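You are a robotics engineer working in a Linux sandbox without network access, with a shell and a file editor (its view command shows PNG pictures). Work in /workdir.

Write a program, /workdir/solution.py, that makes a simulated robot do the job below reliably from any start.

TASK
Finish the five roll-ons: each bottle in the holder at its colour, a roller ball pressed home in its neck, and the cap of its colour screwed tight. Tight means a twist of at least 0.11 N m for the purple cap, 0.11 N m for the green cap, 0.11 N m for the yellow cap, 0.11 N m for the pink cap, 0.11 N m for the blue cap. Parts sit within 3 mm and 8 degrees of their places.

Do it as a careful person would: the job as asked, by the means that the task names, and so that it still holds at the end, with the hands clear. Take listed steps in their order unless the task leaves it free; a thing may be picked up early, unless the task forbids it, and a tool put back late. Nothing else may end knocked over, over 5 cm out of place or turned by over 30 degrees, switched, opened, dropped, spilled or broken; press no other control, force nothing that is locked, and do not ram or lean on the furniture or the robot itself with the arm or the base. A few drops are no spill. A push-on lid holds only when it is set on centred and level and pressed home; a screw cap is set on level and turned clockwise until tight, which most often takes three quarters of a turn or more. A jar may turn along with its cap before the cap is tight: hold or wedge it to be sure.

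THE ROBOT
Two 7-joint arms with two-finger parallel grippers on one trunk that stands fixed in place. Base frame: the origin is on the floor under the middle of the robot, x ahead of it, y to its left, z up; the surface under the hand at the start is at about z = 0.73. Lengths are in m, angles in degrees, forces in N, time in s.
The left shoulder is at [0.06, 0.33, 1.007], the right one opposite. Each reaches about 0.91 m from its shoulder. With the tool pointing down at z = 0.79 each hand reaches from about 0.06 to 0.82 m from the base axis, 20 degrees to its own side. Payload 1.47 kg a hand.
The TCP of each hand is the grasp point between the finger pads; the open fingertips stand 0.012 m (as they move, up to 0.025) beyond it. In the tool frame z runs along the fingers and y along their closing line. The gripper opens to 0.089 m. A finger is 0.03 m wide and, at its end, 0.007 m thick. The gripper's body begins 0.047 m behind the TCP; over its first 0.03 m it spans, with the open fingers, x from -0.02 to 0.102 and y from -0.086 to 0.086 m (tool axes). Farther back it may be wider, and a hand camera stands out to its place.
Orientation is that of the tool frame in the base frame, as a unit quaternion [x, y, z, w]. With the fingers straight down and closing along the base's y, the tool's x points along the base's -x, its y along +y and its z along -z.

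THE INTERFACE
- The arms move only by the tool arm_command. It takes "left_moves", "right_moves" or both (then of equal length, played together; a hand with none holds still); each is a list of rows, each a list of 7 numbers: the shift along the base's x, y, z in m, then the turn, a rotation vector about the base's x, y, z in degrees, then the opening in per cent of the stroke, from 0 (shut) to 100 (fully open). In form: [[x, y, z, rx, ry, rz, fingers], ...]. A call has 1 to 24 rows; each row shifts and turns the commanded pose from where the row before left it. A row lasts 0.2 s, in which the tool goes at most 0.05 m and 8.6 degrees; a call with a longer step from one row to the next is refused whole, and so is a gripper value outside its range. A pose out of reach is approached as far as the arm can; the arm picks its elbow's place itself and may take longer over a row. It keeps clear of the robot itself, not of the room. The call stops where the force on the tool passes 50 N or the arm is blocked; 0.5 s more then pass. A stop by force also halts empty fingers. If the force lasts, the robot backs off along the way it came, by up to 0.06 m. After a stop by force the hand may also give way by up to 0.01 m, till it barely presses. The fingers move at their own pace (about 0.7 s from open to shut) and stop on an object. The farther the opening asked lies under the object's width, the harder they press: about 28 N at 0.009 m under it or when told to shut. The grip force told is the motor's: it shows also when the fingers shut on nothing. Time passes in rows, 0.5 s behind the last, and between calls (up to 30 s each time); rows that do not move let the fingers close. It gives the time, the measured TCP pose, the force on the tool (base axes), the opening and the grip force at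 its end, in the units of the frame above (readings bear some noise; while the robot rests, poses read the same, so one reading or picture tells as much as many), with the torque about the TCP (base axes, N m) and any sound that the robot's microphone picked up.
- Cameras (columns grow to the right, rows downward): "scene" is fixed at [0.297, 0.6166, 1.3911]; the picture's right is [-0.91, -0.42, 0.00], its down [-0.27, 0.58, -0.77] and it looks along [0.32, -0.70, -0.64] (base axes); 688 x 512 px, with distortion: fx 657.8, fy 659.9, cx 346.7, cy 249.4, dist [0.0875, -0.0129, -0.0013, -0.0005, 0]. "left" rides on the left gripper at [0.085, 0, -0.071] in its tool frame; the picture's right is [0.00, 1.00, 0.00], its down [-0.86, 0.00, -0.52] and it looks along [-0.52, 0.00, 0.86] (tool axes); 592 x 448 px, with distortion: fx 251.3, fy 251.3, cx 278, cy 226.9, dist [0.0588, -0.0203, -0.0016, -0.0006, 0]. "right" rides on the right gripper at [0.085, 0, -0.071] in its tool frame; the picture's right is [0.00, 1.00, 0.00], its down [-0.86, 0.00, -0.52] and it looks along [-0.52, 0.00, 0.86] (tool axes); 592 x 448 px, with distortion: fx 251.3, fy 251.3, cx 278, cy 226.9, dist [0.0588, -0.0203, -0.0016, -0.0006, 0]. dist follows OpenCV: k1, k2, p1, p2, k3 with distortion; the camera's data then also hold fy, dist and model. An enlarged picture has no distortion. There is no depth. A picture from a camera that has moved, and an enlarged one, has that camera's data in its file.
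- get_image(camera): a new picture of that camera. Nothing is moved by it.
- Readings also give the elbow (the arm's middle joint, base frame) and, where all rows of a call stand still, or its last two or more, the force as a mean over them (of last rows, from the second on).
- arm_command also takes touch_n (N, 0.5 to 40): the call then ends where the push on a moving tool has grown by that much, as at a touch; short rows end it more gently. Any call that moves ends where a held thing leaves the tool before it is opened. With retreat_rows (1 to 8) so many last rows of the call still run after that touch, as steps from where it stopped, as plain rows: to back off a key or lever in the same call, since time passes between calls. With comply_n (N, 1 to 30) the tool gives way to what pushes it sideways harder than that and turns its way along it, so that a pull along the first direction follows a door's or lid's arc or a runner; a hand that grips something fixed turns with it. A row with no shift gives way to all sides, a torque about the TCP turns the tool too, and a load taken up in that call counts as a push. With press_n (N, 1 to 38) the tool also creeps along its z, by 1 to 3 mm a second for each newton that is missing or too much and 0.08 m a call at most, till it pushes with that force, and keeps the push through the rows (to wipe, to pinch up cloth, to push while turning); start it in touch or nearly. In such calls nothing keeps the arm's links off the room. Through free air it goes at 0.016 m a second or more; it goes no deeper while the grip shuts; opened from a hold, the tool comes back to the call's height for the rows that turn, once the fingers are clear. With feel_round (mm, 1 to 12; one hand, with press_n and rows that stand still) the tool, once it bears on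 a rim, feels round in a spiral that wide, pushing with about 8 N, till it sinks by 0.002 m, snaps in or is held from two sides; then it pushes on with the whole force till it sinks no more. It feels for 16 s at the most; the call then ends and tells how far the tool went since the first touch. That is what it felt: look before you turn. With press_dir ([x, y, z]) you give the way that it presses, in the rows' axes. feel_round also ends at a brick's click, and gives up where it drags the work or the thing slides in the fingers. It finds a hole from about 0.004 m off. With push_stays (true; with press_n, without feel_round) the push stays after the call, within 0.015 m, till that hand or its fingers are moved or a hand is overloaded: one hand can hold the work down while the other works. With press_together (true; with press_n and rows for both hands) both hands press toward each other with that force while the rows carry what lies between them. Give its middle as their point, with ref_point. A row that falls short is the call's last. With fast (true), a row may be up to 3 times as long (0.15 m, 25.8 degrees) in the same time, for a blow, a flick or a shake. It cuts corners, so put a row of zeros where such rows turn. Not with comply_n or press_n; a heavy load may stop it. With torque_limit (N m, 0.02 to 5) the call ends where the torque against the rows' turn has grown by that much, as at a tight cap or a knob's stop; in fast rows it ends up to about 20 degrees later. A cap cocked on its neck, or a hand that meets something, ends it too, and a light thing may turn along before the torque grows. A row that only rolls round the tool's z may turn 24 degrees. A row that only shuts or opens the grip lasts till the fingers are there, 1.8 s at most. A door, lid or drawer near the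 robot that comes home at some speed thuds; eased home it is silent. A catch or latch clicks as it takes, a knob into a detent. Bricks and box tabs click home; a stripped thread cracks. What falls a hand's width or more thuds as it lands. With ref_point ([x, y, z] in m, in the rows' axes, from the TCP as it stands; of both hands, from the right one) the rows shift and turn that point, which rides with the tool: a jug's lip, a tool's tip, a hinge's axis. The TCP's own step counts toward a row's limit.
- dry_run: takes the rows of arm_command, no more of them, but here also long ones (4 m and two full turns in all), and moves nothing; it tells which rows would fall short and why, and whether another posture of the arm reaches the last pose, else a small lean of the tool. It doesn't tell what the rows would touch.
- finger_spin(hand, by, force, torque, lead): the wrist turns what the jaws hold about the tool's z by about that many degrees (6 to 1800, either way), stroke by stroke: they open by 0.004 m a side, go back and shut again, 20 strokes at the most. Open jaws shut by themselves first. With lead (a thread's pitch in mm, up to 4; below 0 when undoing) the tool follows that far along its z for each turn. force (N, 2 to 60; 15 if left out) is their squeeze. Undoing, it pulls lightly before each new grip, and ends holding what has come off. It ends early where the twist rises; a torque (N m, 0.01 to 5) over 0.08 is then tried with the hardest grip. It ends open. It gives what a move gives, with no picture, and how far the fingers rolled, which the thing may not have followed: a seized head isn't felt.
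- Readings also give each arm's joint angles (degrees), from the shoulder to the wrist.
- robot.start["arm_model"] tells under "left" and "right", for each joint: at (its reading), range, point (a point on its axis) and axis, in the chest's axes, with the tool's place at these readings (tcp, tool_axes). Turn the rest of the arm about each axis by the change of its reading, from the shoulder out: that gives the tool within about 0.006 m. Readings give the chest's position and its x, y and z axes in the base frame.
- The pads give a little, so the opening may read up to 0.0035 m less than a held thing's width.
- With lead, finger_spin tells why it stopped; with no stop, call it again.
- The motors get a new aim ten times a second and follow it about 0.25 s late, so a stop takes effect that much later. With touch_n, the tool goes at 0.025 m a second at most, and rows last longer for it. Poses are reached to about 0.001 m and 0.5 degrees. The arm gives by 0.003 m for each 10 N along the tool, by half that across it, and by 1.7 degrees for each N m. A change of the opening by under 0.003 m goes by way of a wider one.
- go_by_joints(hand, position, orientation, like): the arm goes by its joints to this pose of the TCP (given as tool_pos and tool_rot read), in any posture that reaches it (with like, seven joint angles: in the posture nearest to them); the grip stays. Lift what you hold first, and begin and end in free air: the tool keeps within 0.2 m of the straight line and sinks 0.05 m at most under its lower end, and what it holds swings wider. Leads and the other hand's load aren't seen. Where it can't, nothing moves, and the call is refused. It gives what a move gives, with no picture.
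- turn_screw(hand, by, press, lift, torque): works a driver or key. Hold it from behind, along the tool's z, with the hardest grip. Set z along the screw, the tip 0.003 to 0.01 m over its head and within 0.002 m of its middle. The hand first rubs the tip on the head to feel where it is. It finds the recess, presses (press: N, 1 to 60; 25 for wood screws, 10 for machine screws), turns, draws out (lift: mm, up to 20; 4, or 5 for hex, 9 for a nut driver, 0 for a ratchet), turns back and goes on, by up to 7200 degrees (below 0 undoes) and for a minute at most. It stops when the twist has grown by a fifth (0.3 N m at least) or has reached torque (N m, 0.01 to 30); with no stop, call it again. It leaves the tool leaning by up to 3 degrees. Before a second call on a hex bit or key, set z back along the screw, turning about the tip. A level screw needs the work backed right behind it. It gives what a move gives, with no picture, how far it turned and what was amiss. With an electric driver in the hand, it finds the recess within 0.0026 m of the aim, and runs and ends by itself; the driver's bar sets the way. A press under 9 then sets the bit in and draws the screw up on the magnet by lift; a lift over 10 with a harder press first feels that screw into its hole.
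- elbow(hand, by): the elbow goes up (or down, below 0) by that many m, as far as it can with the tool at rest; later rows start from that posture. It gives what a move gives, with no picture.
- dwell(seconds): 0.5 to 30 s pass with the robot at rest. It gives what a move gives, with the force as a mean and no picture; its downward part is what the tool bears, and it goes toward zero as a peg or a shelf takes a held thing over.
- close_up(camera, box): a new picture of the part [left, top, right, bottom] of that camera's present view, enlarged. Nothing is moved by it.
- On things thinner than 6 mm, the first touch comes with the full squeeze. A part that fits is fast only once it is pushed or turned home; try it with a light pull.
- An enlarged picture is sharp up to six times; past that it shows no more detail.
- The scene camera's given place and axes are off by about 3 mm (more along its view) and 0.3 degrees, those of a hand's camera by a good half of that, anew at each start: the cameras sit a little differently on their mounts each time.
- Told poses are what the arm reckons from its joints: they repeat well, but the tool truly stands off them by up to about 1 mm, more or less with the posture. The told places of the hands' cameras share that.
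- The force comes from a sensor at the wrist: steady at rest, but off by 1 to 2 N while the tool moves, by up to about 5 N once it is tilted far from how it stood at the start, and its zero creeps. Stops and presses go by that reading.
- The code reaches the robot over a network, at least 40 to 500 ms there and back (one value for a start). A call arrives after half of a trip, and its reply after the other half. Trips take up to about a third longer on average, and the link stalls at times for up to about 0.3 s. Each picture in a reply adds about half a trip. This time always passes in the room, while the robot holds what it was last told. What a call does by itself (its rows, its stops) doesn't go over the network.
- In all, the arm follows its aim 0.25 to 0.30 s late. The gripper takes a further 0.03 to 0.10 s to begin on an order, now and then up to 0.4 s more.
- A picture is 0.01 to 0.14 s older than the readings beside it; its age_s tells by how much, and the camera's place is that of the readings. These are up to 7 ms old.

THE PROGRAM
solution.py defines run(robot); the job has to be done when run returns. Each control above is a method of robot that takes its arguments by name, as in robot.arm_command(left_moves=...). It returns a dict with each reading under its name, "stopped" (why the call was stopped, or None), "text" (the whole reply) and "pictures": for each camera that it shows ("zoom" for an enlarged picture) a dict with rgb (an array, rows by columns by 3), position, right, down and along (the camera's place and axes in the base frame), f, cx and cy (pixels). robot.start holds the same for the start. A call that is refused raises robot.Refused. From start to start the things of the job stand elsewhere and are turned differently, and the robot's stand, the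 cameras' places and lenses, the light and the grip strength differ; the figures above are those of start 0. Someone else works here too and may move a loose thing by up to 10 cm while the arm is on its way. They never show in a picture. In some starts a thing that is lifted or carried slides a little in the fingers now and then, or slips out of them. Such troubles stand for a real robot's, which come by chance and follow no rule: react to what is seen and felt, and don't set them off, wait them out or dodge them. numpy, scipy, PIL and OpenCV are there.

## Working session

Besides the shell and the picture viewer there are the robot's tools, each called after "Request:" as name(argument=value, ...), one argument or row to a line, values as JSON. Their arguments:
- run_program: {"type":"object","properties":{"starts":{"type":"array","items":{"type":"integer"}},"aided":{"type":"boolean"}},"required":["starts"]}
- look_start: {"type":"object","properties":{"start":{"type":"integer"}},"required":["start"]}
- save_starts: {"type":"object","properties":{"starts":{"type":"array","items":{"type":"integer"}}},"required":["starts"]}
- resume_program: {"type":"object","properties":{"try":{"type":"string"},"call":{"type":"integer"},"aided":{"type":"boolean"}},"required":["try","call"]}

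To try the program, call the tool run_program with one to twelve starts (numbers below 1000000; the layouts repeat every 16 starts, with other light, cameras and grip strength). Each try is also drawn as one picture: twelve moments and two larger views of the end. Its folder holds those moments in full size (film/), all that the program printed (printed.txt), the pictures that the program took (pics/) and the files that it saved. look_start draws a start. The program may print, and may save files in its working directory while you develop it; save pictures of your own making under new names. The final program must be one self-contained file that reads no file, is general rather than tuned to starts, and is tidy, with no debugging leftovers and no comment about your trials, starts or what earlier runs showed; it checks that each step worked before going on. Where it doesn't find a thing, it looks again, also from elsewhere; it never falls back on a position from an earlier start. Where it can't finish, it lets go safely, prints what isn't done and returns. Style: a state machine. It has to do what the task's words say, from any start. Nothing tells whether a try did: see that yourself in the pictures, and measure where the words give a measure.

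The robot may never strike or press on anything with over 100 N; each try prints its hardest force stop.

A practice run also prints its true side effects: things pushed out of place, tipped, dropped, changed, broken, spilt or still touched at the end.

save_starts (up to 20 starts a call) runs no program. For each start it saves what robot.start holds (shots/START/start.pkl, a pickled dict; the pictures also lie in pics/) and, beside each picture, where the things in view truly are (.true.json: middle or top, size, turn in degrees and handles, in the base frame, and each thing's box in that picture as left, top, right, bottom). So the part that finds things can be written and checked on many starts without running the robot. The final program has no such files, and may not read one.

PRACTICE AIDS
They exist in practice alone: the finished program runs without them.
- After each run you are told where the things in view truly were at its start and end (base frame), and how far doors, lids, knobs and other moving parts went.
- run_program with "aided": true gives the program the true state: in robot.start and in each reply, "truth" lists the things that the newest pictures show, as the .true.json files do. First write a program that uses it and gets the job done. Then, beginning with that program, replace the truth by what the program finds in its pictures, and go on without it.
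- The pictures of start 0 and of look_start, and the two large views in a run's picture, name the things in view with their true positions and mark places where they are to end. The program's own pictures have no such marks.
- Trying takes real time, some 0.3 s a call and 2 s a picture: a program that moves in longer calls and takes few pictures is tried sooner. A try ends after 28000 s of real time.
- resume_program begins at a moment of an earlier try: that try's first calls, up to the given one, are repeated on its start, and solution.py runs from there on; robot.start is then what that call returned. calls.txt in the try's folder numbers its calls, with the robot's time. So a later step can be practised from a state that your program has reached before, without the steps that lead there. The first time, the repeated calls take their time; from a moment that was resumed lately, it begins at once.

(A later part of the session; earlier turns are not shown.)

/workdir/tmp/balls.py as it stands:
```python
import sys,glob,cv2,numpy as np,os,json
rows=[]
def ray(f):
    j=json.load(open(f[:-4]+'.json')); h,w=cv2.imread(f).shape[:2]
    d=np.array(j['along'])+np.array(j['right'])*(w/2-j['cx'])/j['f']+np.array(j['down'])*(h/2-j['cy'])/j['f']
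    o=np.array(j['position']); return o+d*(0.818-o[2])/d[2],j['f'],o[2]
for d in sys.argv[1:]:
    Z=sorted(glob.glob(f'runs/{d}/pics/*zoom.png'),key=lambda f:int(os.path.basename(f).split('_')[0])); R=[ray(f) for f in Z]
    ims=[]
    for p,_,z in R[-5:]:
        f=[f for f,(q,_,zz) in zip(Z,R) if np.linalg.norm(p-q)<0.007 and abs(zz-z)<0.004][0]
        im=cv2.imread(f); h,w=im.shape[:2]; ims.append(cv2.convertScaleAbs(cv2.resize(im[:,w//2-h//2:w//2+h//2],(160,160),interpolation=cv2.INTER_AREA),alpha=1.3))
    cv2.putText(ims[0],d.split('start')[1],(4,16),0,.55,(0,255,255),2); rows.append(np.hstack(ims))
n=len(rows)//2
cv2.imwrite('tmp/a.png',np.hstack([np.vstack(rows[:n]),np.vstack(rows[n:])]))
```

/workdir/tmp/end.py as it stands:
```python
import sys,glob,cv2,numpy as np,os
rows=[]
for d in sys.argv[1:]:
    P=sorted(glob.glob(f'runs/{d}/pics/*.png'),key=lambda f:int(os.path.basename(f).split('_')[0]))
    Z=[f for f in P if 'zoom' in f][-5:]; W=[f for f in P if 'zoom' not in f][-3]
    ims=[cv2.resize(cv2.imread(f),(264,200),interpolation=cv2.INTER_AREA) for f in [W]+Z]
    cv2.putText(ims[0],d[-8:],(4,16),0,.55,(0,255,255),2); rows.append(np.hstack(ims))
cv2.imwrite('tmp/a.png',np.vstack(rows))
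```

View /workdir/tmp/a.png

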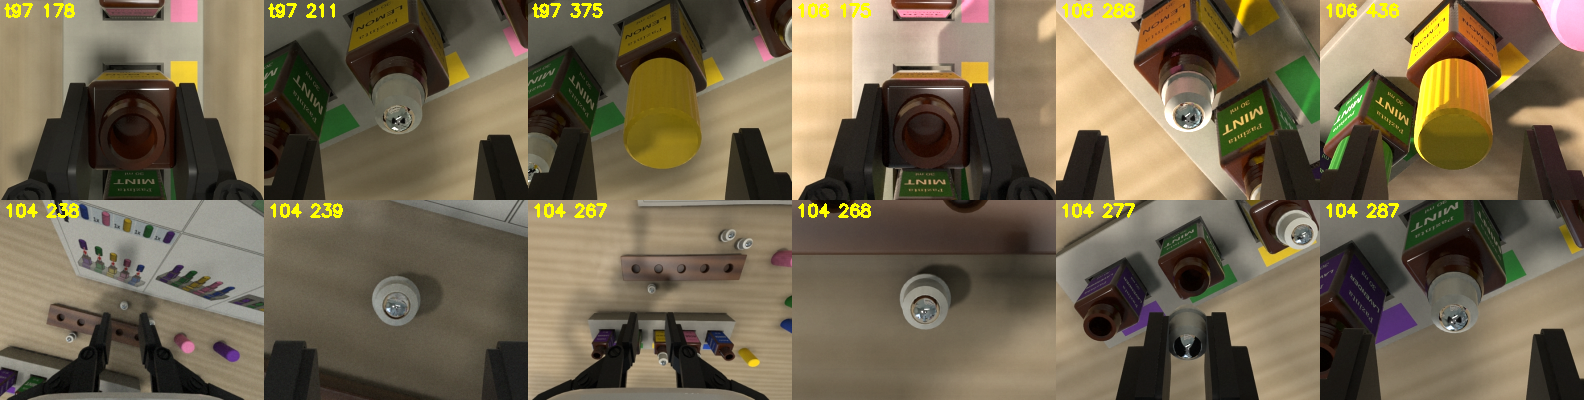

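Request:
run_program(
  starts=[1203,5878,20410,77777,131076,250013,404046,555559,718281,999992],
)

```text
start 1203: the program ran to its end; ended at 1117 s after 463 calls; force stops 0; side effects: none; picture: runs/025_start1203/film.png
truly, at the start (base frame, m): bottle holder middle [0.504, -0.046, 0.746], turned -86.0 degrees; purple bottle middle [0.502, 0.307, 0.766], turned 55.0 degrees; green bottle middle [0.665, 0.154, 0.766], turned -128.0 degrees; yellow bottle middle [0.626, 0.289, 0.766], turned 171.0 degrees; pink bottle middle [0.34, 0.081, 0.766], turned -132.0 degrees; blue bottle middle [0.566, 0.175, 0.766], turned 162.0 degrees; roller ball middle [0.583, 0.046, 0.743], turned 143.0 degrees; purple cap middle [0.603, -0.277, 0.747], turned 83.0 degrees; roller ball middle [0.614, 0.128, 0.743], turned 116.0 degrees; green cap middle [0.676, -0.206, 0.747], turned -2.0 degrees; roller ball middle [0.665, -0.056, 0.75], turned 93.0 degrees; yellow cap middle [0.527, -0.271, 0.747], turned -171.0 degrees; roller ball middle [0.725, -0.055, 0.743], turned 32.0 degrees; pink cap middle [0.732, -0.188, 0.747], turned -144.0 degrees; roller ball middle [0.745, -0.122, 0.743], turned 148.0 degrees; blue cap middle [0.587, -0.331, 0.747], turned -137.0 degrees
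truly, at the end (base frame, m): bottle holder middle [0.504, -0.046, 0.746], turned -86.0 degrees; purple bottle middle [0.495, 0.07, 0.778], turned 3.0 degrees; green bottle middle [0.5, 0.012, 0.778], turned -86.0 degrees; yellow bottle middle [0.504, -0.046, 0.778], turned 94.0 degrees; pink bottle middle [0.508, -0.104, 0.778], turned -177.0 degrees; blue bottle middle [0.512, -0.161, 0.778], turned 96.0 degrees; roller ball middle [0.495, 0.069, 0.818], turned 142.0 degrees; purple cap middle [0.495, 0.07, 0.818], turned 97.0 degrees; roller ball middle [0.508, -0.104, 0.818], turned 84.0 degrees; green cap middle [0.5, 0.012, 0.818], turned 44.0 degrees; yellow cap middle [0.504, -0.046, 0.818], turned -140.0 degrees; pink cap middle [0.508, -0.104, 0.818], turned -146.0 degrees; blue cap middle [0.512, -0.161, 0.818], turned -119.0 degrees; thumb nut middle [0.5, 0.425, 0.737], turned 90.0 degrees; thumb nut middle [0.5, 0.367, 0.737], turned 90.0 degrees; thumb nut middle [0.556, 0.425, 0.737], turned 90.0 degrees
grasp: the roller ball is no longer in the fingers
5 of 5 roll-ons are finished.

start 5878: the program ran to its end; ended at 1671 s after 651 calls; force stops 0; side effects: none; picture: runs/025_start5878/film.png
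truly, at the start (base frame, m): bottle holder middle [0.563, 0.023, 0.746], turned 60.0 degrees; purple bottle middle [0.539, 0.307, 0.766], turned 18.0 degrees; green bottle middle [0.781, 0.224, 0.766], turned 64.0 degrees; yellow bottle middle [0.683, 0.352, 0.766], turned -155.0 degrees; pink bottle middle [0.626, 0.284, 0.766], turned 148.0 degrees; blue bottle middle [0.682, 0.249, 0.766], turned 113.0 degrees; roller ball middle [0.827, 0.007, 0.743], turned 115.0 degrees; purple cap middle [0.757, -0.332, 0.747], turned -77.0 degrees; roller ball middle [0.706, -0.088, 0.743], turned -4.0 degrees; green cap middle [0.653, -0.233, 0.747], turned 101.0 degrees; roller ball middle [0.702, 0.038, 0.743], turned -74.0 degrees; yellow cap middle [0.626, -0.163, 0.747], turned -70.0 degrees; roller ball middle [0.724, -0.053, 0.743], turned 177.0 degrees; pink cap middle [0.729, -0.266, 0.747], turned 75.0 degrees; roller ball middle [0.837, -0.094, 0.743], turned 60.0 degrees; blue cap middle [0.532, -0.215, 0.747], turned 72.0 degrees
truly, at the end (base frame, m): bottle holder middle [0.563, 0.023, 0.746], turned 60.0 degrees; purple bottle middle [0.506, -0.077, 0.778], turned -29.0 degrees; green bottle middle [0.535, -0.027, 0.778], turned -31.0 degrees; yellow bottle middle [0.563, 0.024, 0.778], turned 61.0 degrees; pink bottle middle [0.592, 0.073, 0.778], turned 149.0 degrees; blue bottle middle [0.621, 0.124, 0.778], turned 150.0 degrees; purple cap middle [0.506, -0.077, 0.818], turned -46.0 degrees; green cap middle [0.535, -0.027, 0.818], turned 115.0 degrees; yellow cap middle [0.563, 0.024, 0.818], turned -54.0 degrees; pink cap middle [0.592, 0.073, 0.819], turned 105.0 degrees; blue cap middle [0.621, 0.124, 0.818], turned 102.0 degrees; blue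 peg middle [0.44, -0.678, 0.754], turned 90.0 degrees; thumb nut middle [0.6, 0.475, 0.737], turned 90.0 degrees; thumb nut middle [0.6, 0.417, 0.737], turned 90.0 degrees; peg strip middle [0.53, -0.678, 0.74], turned -90.0 degrees; thumb nut middle [0.656, 0.475, 0.737], turned 90.0 degrees
grasp: the left arm was stopped on its way: stopped in row 7 (left hand): the held thing left the tool; the commanded pose is now the measured one
grasp: the left arm was stopped on its way: stopped in row 8 (left hand): the held thing left the tool; the commanded pose is now the measured one
grasp: the fingers did not shut on the yellow bottle
carry: the right arm was stopped on its way: stopped in row 11 (right hand): the held thing left the tool; the commanded pose is now the measured one
5 of 5 roll-ons are finished.

start 20410: the program ran to its end; ended at 1119 s after 476 calls; force stops 0; side effects: none; picture: runs/025_start20410/film.png
truly, at the start (base frame, m): bottle holder middle [0.459, -0.019, 0.746], turned -4.0 degrees; purple bottle middle [0.648, 0.199, 0.766], turned -119.0 degrees; green bottle middle [0.691, 0.148, 0.766], turned 96.0 degrees; yellow bottle middle [0.818, 0.206, 0.766], turned 39.0 degrees; pink bottle middle [0.452, 0.118, 0.766], turned 65.0 degrees; blue bottle middle [0.521, 0.17, 0.766], turned 45.0 degrees; roller ball middle [0.669, 0.109, 0.738], turned 173.0 degrees; purple cap middle [0.553, -0.197, 0.747], turned 93.0 degrees; roller ball middle [0.741, 0.057, 0.743], turned -77.0 degrees; green cap middle [0.482, -0.139, 0.747], turned -100.0 degrees; roller ball middle [0.677, -0.063, 0.75], turned 91.0 degrees; yellow cap middle [0.392, -0.254, 0.747], turned 150.0 degrees; roller ball middle [0.538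, -0.117, 0.743], turned -108.0 degrees; pink cap middle [0.668, -0.267, 0.747], turned 105.0 degrees; roller ball middle [0.568, -0.304, 0.743], turned 164.0 degrees; blue cap middle [0.538, -0.244, 0.747], turned -176.0 degrees
truly, at the end (base frame, m): bottle holder middle [0.459, -0.019, 0.746], turned -4.0 degrees; purple bottle middle [0.343, -0.01, 0.778], turned -95.0 degrees; green bottle middle [0.401, -0.014, 0.778], turned 84.0 degrees; yellow bottle middle [0.459, -0.019, 0.778], turned 85.0 degrees; pink bottle middle [0.517, -0.023, 0.778], turned -5.0 degrees; blue bottle middle [0.575, -0.027, 0.778], turned -6.0 degrees; roller ball middle [0.517, -0.023, 0.818], turned 176.0 degrees; purple cap middle [0.343, -0.01, 0.818], turned 92.0 degrees; green cap middle [0.401, -0.014, 0.818], turned -86.0 degrees; yellow cap middle [0.459, -0.019, 0.818], turned 178.0 degrees; pink cap middle [0.517, -0.023, 0.818], turned 134.0 degrees; blue cap middle [0.575, -0.027, 0.819], turned -161.0 degrees; thumb nut middle [0.5, 0.425, 0.737], turned 90.0 degrees; thumb nut middle [0.5, 0.367, 0.737], turned 90.0 degrees; thumb nut middle [0.556, 0.425, 0.737], turned 90.0 degrees; blue peg middle [0.34, -0.728, 0.754], turned 90.0 degrees
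5 of 5 roll-ons are finished.

start 77777: the program ran to its end; ended at 1034 s after 455 calls; force stops 0; side effects: none; picture: runs/025_start77777/film.png
truly, at the start (base frame, m): bottle holder middle [0.549, 0.063, 0.746], turned -92.0 degrees; purple bottle middle [0.486, 0.373, 0.766], turned 128.0 degrees; green bottle middle [0.682, 0.226, 0.766], turned 60.0 degrees; yellow bottle middle [0.797, 0.3, 0.766], turned 50.0 degrees; pink bottle middle [0.474, 0.287, 0.766], turned 15.0 degrees; blue bottle middle [0.618, 0.271, 0.766], turned 171.0 degrees; roller ball middle [0.73, 0.178, 0.738], turned 127.0 degrees; purple cap middle [0.677, -0.219, 0.747], turned -91.0 degrees; roller ball middle [0.737, 0.117, 0.743], turned -132.0 degrees; green cap middle [0.664, -0.108, 0.747], turned 15.0 degrees; roller ball middle [0.72, 0.004, 0.743], turned 61.0 degrees; yellow cap middle [0.55, -0.164, 0.747], turned -150.0 degrees; roller ball middle [0.623, -0.016, 0.743], turned -28.0 degrees; pink cap middle [0.602, -0.136, 0.747], turned -9.0 degrees; roller ball middle [0.735, -0.048, 0.743], turned 85.0 degrees; blue cap middle [0.377, -0.188, 0.747], turned -108.0 degrees
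truly, at the end (base frame, m): bottle holder middle [0.549, 0.063, 0.746], turned -92.0 degrees; purple bottle middle [0.551, 0.179, 0.778], turned -2.0 degrees; green bottle middle [0.55, 0.121, 0.778], turned 88.0 degrees; yellow bottle middle [0.549, 0.063, 0.778], turned -3.0 degrees; pink bottle middle [0.547, 0.005, 0.778], turned -92.0 degrees; blue bottle middle [0.545, -0.053, 0.778], turned 178.0 degrees; purple cap middle [0.551, 0.179, 0.818], turned -62.0 degrees; green cap middle [0.55, 0.121, 0.818], turned 60.0 degrees; yellow cap middle [0.549, 0.063, 0.818], turned -152.0 degrees; pink cap middle [0.547, 0.005, 0.818], turned 6.0 degrees; blue cap middle [0.545, -0.053, 0.818], turned -93.0 degrees; blue peg middle [0.34, -0.628, 0.754], turned 90.0 degrees; thumb nut middle [0.5, 0.467, 0.737], turned 90.0 degrees; thumb nut middle [0.5, 0.525, 0.737], turned 90.0 degrees; peg strip middle [0.43, -0.628, 0.74], turned -90.0 degrees; thumb nut middle [0.556, 0.467, 0.737], turned 90.0 degrees
5 of 5 roll-ons are finished.

start 131076: the program ran to its end; ended at 969 s after 435 calls; force stops 0; side effects: none; picture: runs/025_start131076/film.png
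truly, at the start (base frame, m): bottle holder middle [0.457, -0.01, 0.746], turned 121.0 degrees; purple bottle middle [0.609, 0.191, 0.766], turned -25.0 degrees; green bottle middle [0.681, 0.155, 0.766], turned 179.0 degrees; yellow bottle middle [0.598, 0.289, 0.766], turned -168.0 degrees; pink bottle middle [0.501, 0.215, 0.766], turned 79.0 degrees; blue bottle middle [0.625, 0.09, 0.766], turned 84.0 degrees; roller ball middle [0.722, 0.08, 0.743], turned 70.0 degrees; purple cap middle [0.681, -0.279, 0.747], turned 61.0 degrees; roller ball middle [0.735, 0.003, 0.743], turned 81.0 degrees; green cap middle [0.583, -0.263, 0.747], turned 131.0 degrees; roller ball middle [0.724, -0.047, 0.743], turned 58.0 degrees; yellow cap middle [0.425, -0.249, 0.747], turned 11.0 degrees; roller ball middle [0.727, -0.132, 0.743], turned 79.0 degrees; pink cap middle [0.73, -0.245, 0.747], turned 176.0 degrees; roller ball middle [0.631, -0.22, 0.743], turned -165.0 degrees; blue cap middle [0.514, -0.253, 0.747], turned -160.0 degrees
truly, at the end (base frame, m): bottle holder middle [0.457, -0.01, 0.746], turned 121.0 degrees; purple bottle middle [0.517, -0.11, 0.778], turned -60.0 degrees; green bottle middle [0.487, -0.06, 0.778], turned 120.0 degrees; yellow bottle middle [0.458, -0.01, 0.778], turned 121.0 degrees; pink bottle middle [0.428, 0.04, 0.778], turned 29.0 degrees; blue bottle middle [0.398, 0.09, 0.778], turned 29.0 degrees; roller ball middle [0.517, -0.11, 0.818], turned 39.0 degrees; purple cap middle [0.517, -0.11, 0.818], turned 90.0 degrees; roller ball middle [0.458, -0.01, 0.818], turned 97.0 degrees; green cap middle [0.487, -0.06, 0.819], turned 163.0 degrees; roller ball middle [0.398, 0.09, 0.818], turned 101.0 degrees; yellow cap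 middle [0.458, -0.01, 0.818], turned 40.0 degrees; pink cap middle [0.428, 0.04, 0.818], turned -97.0 degrees; blue cap middle [0.398, 0.09, 0.818], turned -131.0 degrees; thumb nut middle [0.5, 0.425, 0.737], turned 90.0 degrees; thumb nut middle [0.5, 0.367, 0.737], turned 90.0 degrees
5 of 5 roll-ons are finished.

start 250013: the program ran to its end; ended at 966 s after 433 calls; force stops 0; side effects: none; picture: runs/025_start250013/film.png
truly, at the start (base frame, m): bottle holder middle [0.534, 0.083, 0.746], turned -99.0 degrees; purple bottle middle [0.466, 0.393, 0.766], turned 145.0 degrees; green bottle middle [0.693, 0.289, 0.766], turned -91.0 degrees; yellow bottle middle [0.555, 0.405, 0.766], turned 32.0 degrees; pink bottle middle [0.417, 0.239, 0.766], turned -8.0 degrees; blue bottle middle [0.527, 0.299, 0.766], turned -93.0 degrees; roller ball middle [0.751, 0.171, 0.743], turned -78.0 degrees; purple cap middle [0.635, -0.24, 0.747], turned -129.0 degrees; roller ball middle [0.736, 0.136, 0.743], turned 0.0 degrees; green cap middle [0.589, -0.12, 0.747], turned 74.0 degrees; roller ball middle [0.724, 0.09, 0.743], turned 48.0 degrees; yellow cap middle [0.484, -0.117, 0.747], turned 102.0 degrees; roller ball middle [0.688, -0.048, 0.743], turned -82.0 degrees; pink cap middle [0.732, -0.136, 0.747], turned -154.0 degrees; roller ball middle [0.629, -0.075, 0.743], turned 166.0 degrees; blue cap middle [0.678, -0.114, 0.747], turned -149.0 degrees
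truly, at the end (base frame, m): bottle holder middle [0.534, 0.083, 0.746], turned -99.0 degrees; purple bottle middle [0.552, 0.198, 0.778], turned -11.0 degrees; green bottle middle [0.543, 0.141, 0.778], turned -99.0 degrees; yellow bottle middle [0.534, 0.083, 0.778], turned -99.0 degrees; pink bottle middle [0.526, 0.026, 0.778], turned -9.0 degrees; blue bottle middle [0.517, -0.031, 0.778], turned 172.0 degrees; purple cap middle [0.552, 0.198, 0.819], turned -98.0 degrees; green cap middle [0.543, 0.141, 0.818], turned 103.0 degrees; yellow cap middle [0.534, 0.083, 0.818], turned 117.0 degrees; pink cap middle [0.526, 0.026, 0.818], turned -169.0 degrees; blue cap middle [0.517, -0.031, 0.818], turned -134.0 degrees; blue peg middle [0.34, -0.578, 0.754], turned 90.0 degrees; peg strip middle [0.43, -0.578, 0.74], turned -90.0 degrees; thumb nut middle [0.5, 0.517, 0.737], turned 90.0 degrees; mallet head middle [0.625, 0.51, 0.741], turned 90.0 degrees
5 of 5 roll-ons are finished.

start 404046: the program ran to its end; ended at 1028 s after 448 calls; force stops 0; side effects: none; picture: runs/025_start404046/film.png
truly, at the start (base frame, m): bottle holder middle [0.543, 0.029, 0.746], turned 108.0 degrees; purple bottle middle [0.565, 0.349, 0.766], turned 53.0 degrees; green bottle middle [0.606, 0.291, 0.766], turned 18.0 degrees; yellow bottle middle [0.695, 0.27, 0.766], turned 92.0 degrees; pink bottle middle [0.472, 0.305, 0.766], turned 133.0 degrees; blue bottle middle [0.493, 0.223, 0.766], turned -161.0 degrees; roller ball middle [0.67, 0.124, 0.75], turned 90.0 degrees; purple cap middle [0.724, -0.275, 0.747], turned -38.0 degrees; roller ball middle [0.67, 0.082, 0.75], turned 90.0 degrees; green cap middle [0.656, -0.183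, 0.747], turned 109.0 degrees; roller ball middle [0.749, 0.079, 0.743], turned -142.0 degrees; yellow cap middle [0.424, -0.177, 0.747], turned 123.0 degrees; roller ball middle [0.71, 0.043, 0.743], turned -163.0 degrees; pink cap middle [0.736, -0.129, 0.747], turned -58.0 degrees; roller ball middle [0.741, -0.024, 0.743], turned 144.0 degrees; blue cap middle [0.578, -0.241, 0.747], turned 150.0 degrees
truly, at the end (base frame, m): bottle holder middle [0.543, 0.029, 0.746], turned 108.0 degrees; purple bottle middle [0.578, -0.081, 0.778], turned 16.0 degrees; green bottle middle [0.561, -0.027, 0.778], turned -73.0 degrees; yellow bottle middle [0.543, 0.029, 0.778], turned 19.0 degrees; pink bottle middle [0.525, 0.085, 0.778], turned 105.0 degrees; blue bottle middle [0.508, 0.14, 0.778], turned -162.0 degrees; roller ball middle [0.525, 0.085, 0.818], turned 72.0 degrees; purple cap middle [0.578, -0.081, 0.818], turned -10.0 degrees; green cap middle [0.561, -0.027, 0.818], turned 138.0 degrees; roller ball middle [0.561, -0.027, 0.819], turned -156.0 degrees; yellow cap middle [0.543, 0.029, 0.818], turned 155.0 degrees; roller ball middle [0.508, 0.14, 0.818], turned 166.0 degrees; pink cap middle [0.525, 0.085, 0.819], turned -41.0 degrees; roller ball middle [0.578, -0.081, 0.818], turned 127.0 degrees; blue cap middle [0.508, 0.14, 0.818], turned -180.0 degrees; blue peg middle [0.34, -0.628, 0.754], turned 90.0 degrees
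5 of 5 roll-ons are finished.

start 555559: the program ran to its end; ended at 1063 s after 430 calls; force stops 0; side effects: none; picture: runs/025_start555559/film.png
truly, at the start (base frame, m): bottle holder middle [0.528, 0.018, 0.746], turned -85.0 degrees; purple bottle middle [0.646, 0.356, 0.766], turned -117.0 degrees; green bottle middle [0.658, 0.253, 0.766], turned -81.0 degrees; yellow bottle middle [0.783, 0.27, 0.766], turned -56.0 degrees; pink bottle middle [0.502, 0.225, 0.766], turned -151.0 degrees; blue bottle middle [0.595, 0.236, 0.766], turned 23.0 degrees; roller ball middle [0.722, 0.118, 0.743], turned -151.0 degrees; purple cap middle [0.579, -0.205, 0.747], turned 10.0 degrees; roller ball middle [0.657, 0.004, 0.75], turned 88.0 degrees; green cap middle [0.636, -0.216, 0.747], turned 57.0 degrees; roller ball middle [0.736, 0.036, 0.743], turned -15.0 degrees; yellow cap middle [0.526, -0.234, 0.747], turned -5.0 degrees; roller ball middle [0.735, -0.059, 0.743], turned -13.0 degrees; pink cap middle [0.65, -0.285, 0.747], turned -90.0 degrees; roller ball middle [0.728, -0.171, 0.743], turned 138.0 degrees; blue cap middle [0.452, -0.226, 0.747], turned -161.0 degrees
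truly, at the end (base frame, m): bottle holder middle [0.528, 0.018, 0.746], turned -85.0 degrees; purple bottle middle [0.519, 0.134, 0.778], turned -177.0 degrees; green bottle middle [0.524, 0.076, 0.778], turned -88.0 degrees; yellow bottle middle [0.528, 0.019, 0.778], turned -174.0 degrees; pink bottle middle [0.533, -0.039, 0.778], turned -177.0 degrees; blue bottle middle [0.537, -0.097, 0.778], turned -86.0 degrees; roller ball middle [0.537, -0.097, 0.818], turned 160.0 degrees; roller ball middle [0.524, 0.076, 0.818], turned 86.0 degrees; roller ball middle [0.529, 0.019, 0.818], turned -15.0 degrees; yellow cap middle [0.528, 0.019, 0.818], turned 27.0 degrees; pink cap middle [0.533, -0.039, 0.819], turned -42.0 degrees; blue cap middle [0.537, -0.097, 0.818], turned -134.0 degrees; thumb nut middle [0.5, 0.475, 0.737], turned 90.0 degrees; thumb nut middle [0.5, 0.417, 0.737], turned 90.0 degrees; blue peg middle [0.34, -0.678, 0.754], turned 90.0 degrees; thumb nut middle [0.556, 0.475, 0.737], turned 90.0 degrees
5 of 5 roll-ons are finished.

start 718281: the program ran to its end; ended at 1006 s after 464 calls; force stops 0; side effects: none; picture: runs/025_start718281/film.png
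truly, at the start (base frame, m): bottle holder middle [0.472, 0.004, 0.746], turned -57.0 degrees; purple bottle middle [0.543, 0.357, 0.766], turned -124.0 degrees; green bottle middle [0.573, 0.205, 0.766], turned 129.0 degrees; yellow bottle middle [0.676, 0.146, 0.766], turned -25.0 degrees; pink bottle middle [0.476, 0.197, 0.766], turned -176.0 degrees; blue bottle middle [0.561, 0.277, 0.766], turned 87.0 degrees; roller ball middle [0.616, 0.126, 0.743], turned -42.0 degrees; purple cap middle [0.594, -0.352, 0.747], turned -11.0 degrees; roller ball middle [0.665, -0.003, 0.75], turned 88.0 degrees; green cap middle [0.607, -0.223, 0.747], turned 22.0 degrees; roller ball middle [0.719, -0.012, 0.743], turned -121.0 degrees; yellow cap middle [0.532, -0.214, 0.747], turned -44.0 degrees; roller ball middle [0.722, -0.067, 0.743], turned 7.0 degrees; pink cap middle [0.658, -0.232, 0.747], turned -88.0 degrees; roller ball middle [0.713, -0.123, 0.743], turned 7.0 degrees; blue cap middle [0.657, -0.316, 0.747], turned 131.0 degrees
truly, at the end (base frame, m): bottle holder middle [0.472, 0.004, 0.746], turned -57.0 degrees; purple bottle middle [0.409, 0.101, 0.778], turned -147.0 degrees; green bottle middle [0.44, 0.052, 0.778], turned 123.0 degrees; yellow bottle middle [0.472, 0.004, 0.778], turned -57.0 degrees; pink bottle middle [0.503, -0.045, 0.778], turned 123.0 degrees; blue bottle middle [0.535, -0.093, 0.778], turned 34.0 degrees; roller ball middle [0.535, -0.093, 0.818], turned -72.0 degrees; purple cap middle [0.409, 0.101, 0.818], turned 48.0 degrees; roller ball middle [0.409, 0.101, 0.818], turned 89.0 degrees; green cap middle [0.44, 0.052, 0.818], turned 52.0 degrees; roller ball middle [0.503, -0.045, 0.818], turned -167.0 degrees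; yellow cap middle [0.472, 0.004, 0.818], turned 0.0 degrees; roller ball middle [0.44, 0.052, 0.818], turned 36.0 degrees; pink cap middle [0.503, -0.045, 0.818], turned -74.0 degrees; blue cap middle [0.535, -0.093, 0.818], turned 162.0 degrees; thumb nut middle [0.5, 0.475, 0.737], turned 90.0 degrees
grasp: the fingers did not shut on the roller ball
5 of 5 roll-ons are finished.

start 999992: the program ran to its end; ended at 1029 s after 438 calls; force stops 0; side effects: none; picture: runs/025_start999992/film.png
truly, at the start (base frame, m): bottle holder middle [0.579, 0.025, 0.746], turned -91.0 degrees; purple bottle middle [0.561, 0.361, 0.766], turned -30.0 degrees; green bottle middle [0.705, 0.231, 0.766], turned 84.0 degrees; yellow bottle middle [0.772, 0.283, 0.766], turned -3.0 degrees; pink bottle middle [0.561, 0.219, 0.766], turned 75.0 degrees; blue bottle middle [0.719, 0.177, 0.766], turned -83.0 degrees; roller ball middle [0.654, 0.231, 0.743], turned 109.0 degrees; purple cap middle [0.741, -0.279, 0.747], turned 93.0 degrees; roller ball middle [0.653, -0.092, 0.743], turned 29.0 degrees; green cap middle [0.649, -0.253, 0.747], turned 96.0 degrees; roller ball middle [0.682, 0.045, 0.743], turned -152.0 degrees; yellow cap middle [0.502, -0.199, 0.747], turned 25.0 degrees; roller ball middle [0.779, -0.047, 0.743], turned -38.0 degrees; pink cap middle [0.735, -0.19, 0.747], turned -32.0 degrees; roller ball middle [0.758, -0.111, 0.743], turned 31.0 degrees; blue cap middle [0.592, -0.269, 0.747], turned 137.0 degrees
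truly, at the end (base frame, m): bottle holder middle [0.579, 0.025, 0.746], turned -91.0 degrees; purple bottle middle [0.58, 0.142, 0.778], turned -2.0 degrees; green bottle middle [0.58, 0.083, 0.778], turned -3.0 degrees; yellow bottle middle [0.579, 0.026, 0.778], turned -89.0 degrees; pink bottle middle [0.578, -0.033, 0.778], turned 87.0 degrees; blue bottle middle [0.578, -0.091, 0.778], turned -89.0 degrees; purple cap middle [0.58, 0.142, 0.819], turned 140.0 degrees; green cap middle [0.58, 0.083, 0.818], turned 123.0 degrees; yellow cap middle [0.579, 0.026, 0.818], turned 42.0 degrees; pink cap middle [0.578, -0.033, 0.819], turned -17.0 degrees; blue cap middle [0.578, -0.091, 0.818], turned 168.0 degrees; blue peg middle [0.39, -0.678, 0.754], turned 90.0 degrees; thumb nut middle [0.55, 0.475, 0.737], turned 90.0 degrees; thumb nut middle [0.55, 0.417, 0.737], turned 90.0 degrees; peg strip middle [0.48, -0.678, 0.74], turned -90.0 degrees; thumb nut middle [0.606, 0.475, 0.737], turned 90.0 degrees
5 of 5 roll-ons are finished.
```

```bash
cd /workdir && R=$(for s in 1203 5878 20410 77777 131076 250013 404046 555559 718281 999992; do echo 025_start$s; done) && python3 tmp/end.py $R && python3 -c "
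import cv2; im=cv2.imread('tmp/a.png'); cv2.imwrite('tmp/b.png',cv2.convertScaleAbs(cv2.resize(im,None,fx=.7,fy=.7,interpolation=cv2.INTER_AREA),alpha=1.25))" && sed -i 's/abs(zz-z)<0.004\]\[0\]/abs(zz-z)<0.004][-4]/' tmp/balls.py && python3 tmp/balls.py $R; for d in $R; do cmp solution.py runs/$d/solution.py && echo -n "$d spins $(grep -c finger_spin runs/$d/calls.txt); "; done; echo; cat runs/02[345]_*/printed.txt | sed 's/stopped in row [0-9]* //; s/left\|right//g' | cut -c1-110 | sort | uniq -c; grep -l "left the tool\|no longer in the fingers" runs/02[345]_*/printed.txt | wc -l
```

```text
025_start1203 spins 5; 025_start5878 spins 5; 025_start20410 spins 5; 025_start77777 spins 5; 025_start131076 spins 5; 025_start250013 spins 5; 025_start404046 spins 5; 025_start555559 spins 5; 025_start718281 spins 5; 025_start999992 spins 5; 
     26 5 of 5 roll-ons are finished.
      1 carry: the  arm was stopped on its way: ( hand): the held thing  the tool; the commanded pose is now the measu
      1 choose: no bottle for the pink roll-on is to be seen
      8 grasp: the  arm was stopped on its way: ( hand): the held thing  the tool; the commanded pose is now the measu
      1 grasp: the fingers did not shut on the purple cap
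      3 grasp: the fingers did not shut on the roller ball
      1 grasp: the fingers did not shut on the yellow bottle
      1 grasp: the fingers did not shut on the yellow cap
      1 grasp: the fingers touched something on their way to the roller ball
      2 grasp: the roller ball is no longer in the fingers
      1 seat: the pink bottle does not go in
8
```

View /workdir/tmp/b.png

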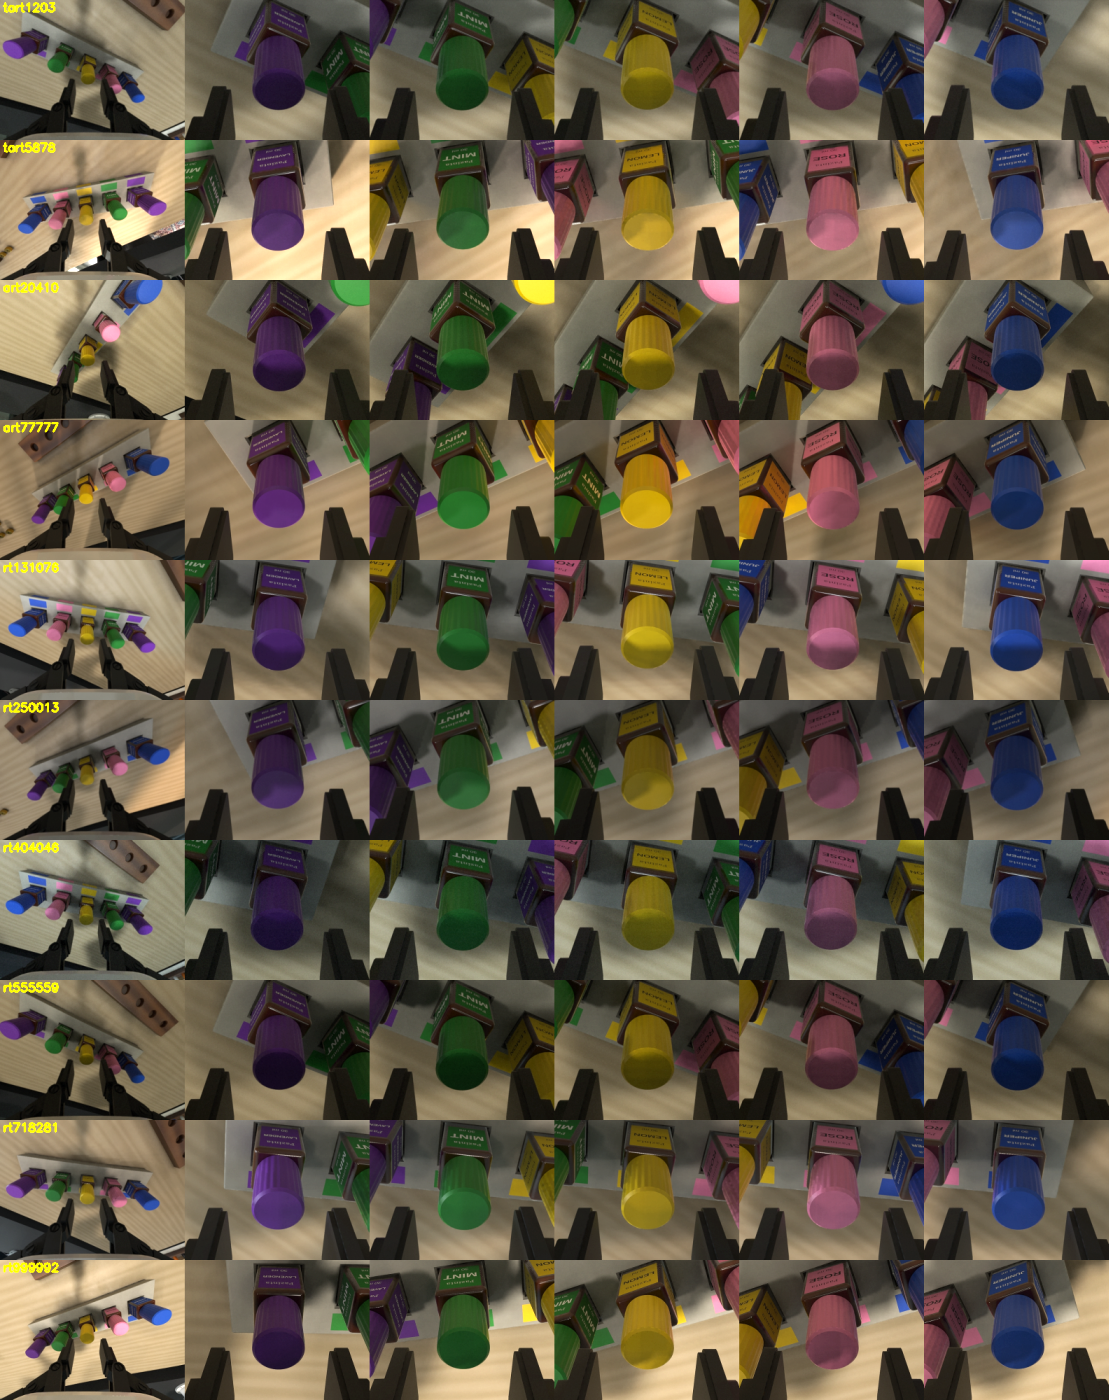

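View /workdir/tmp/a.png

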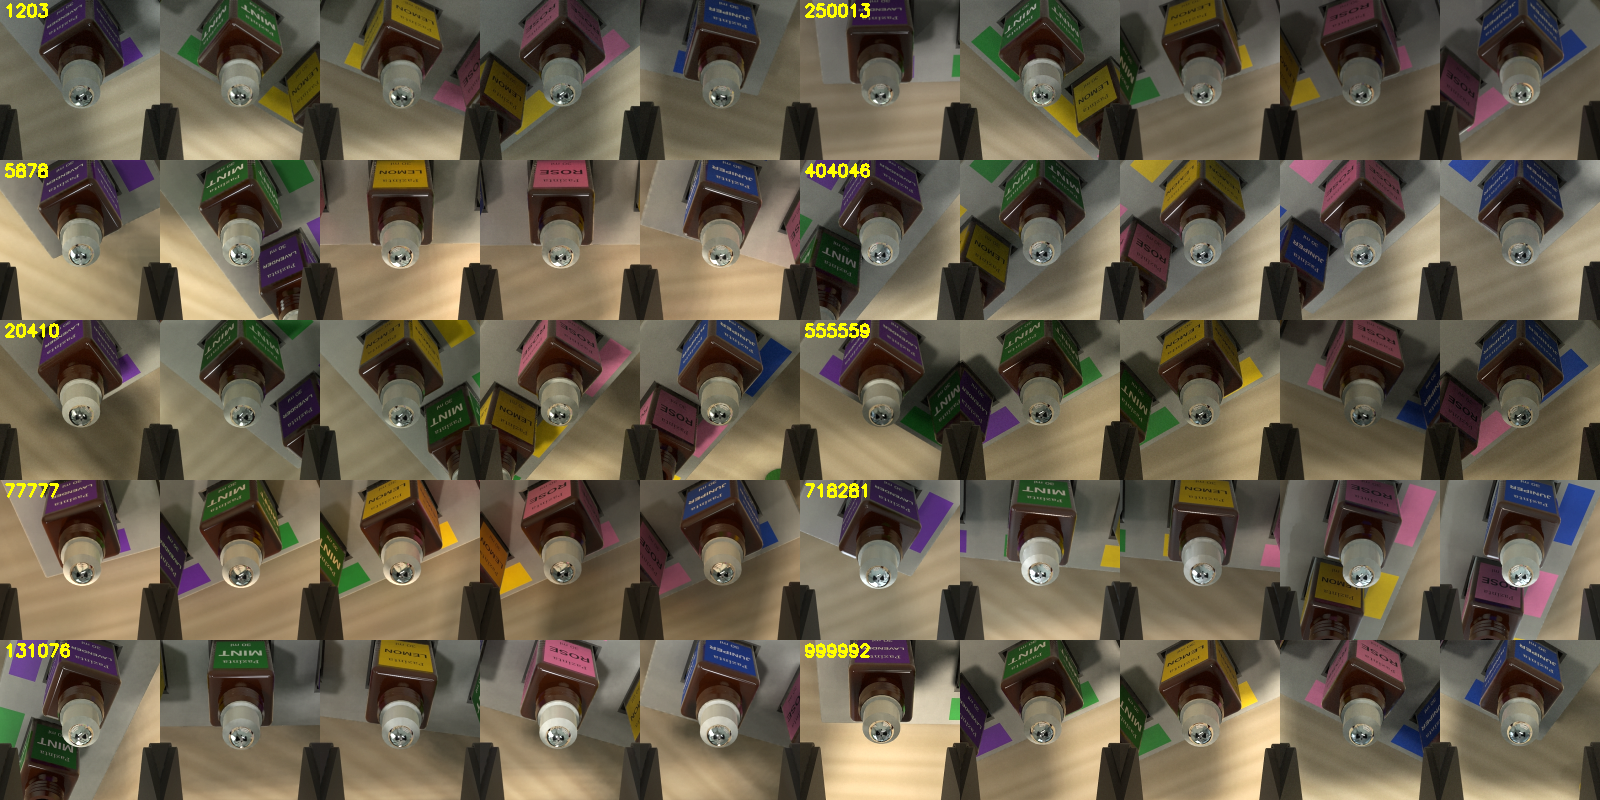

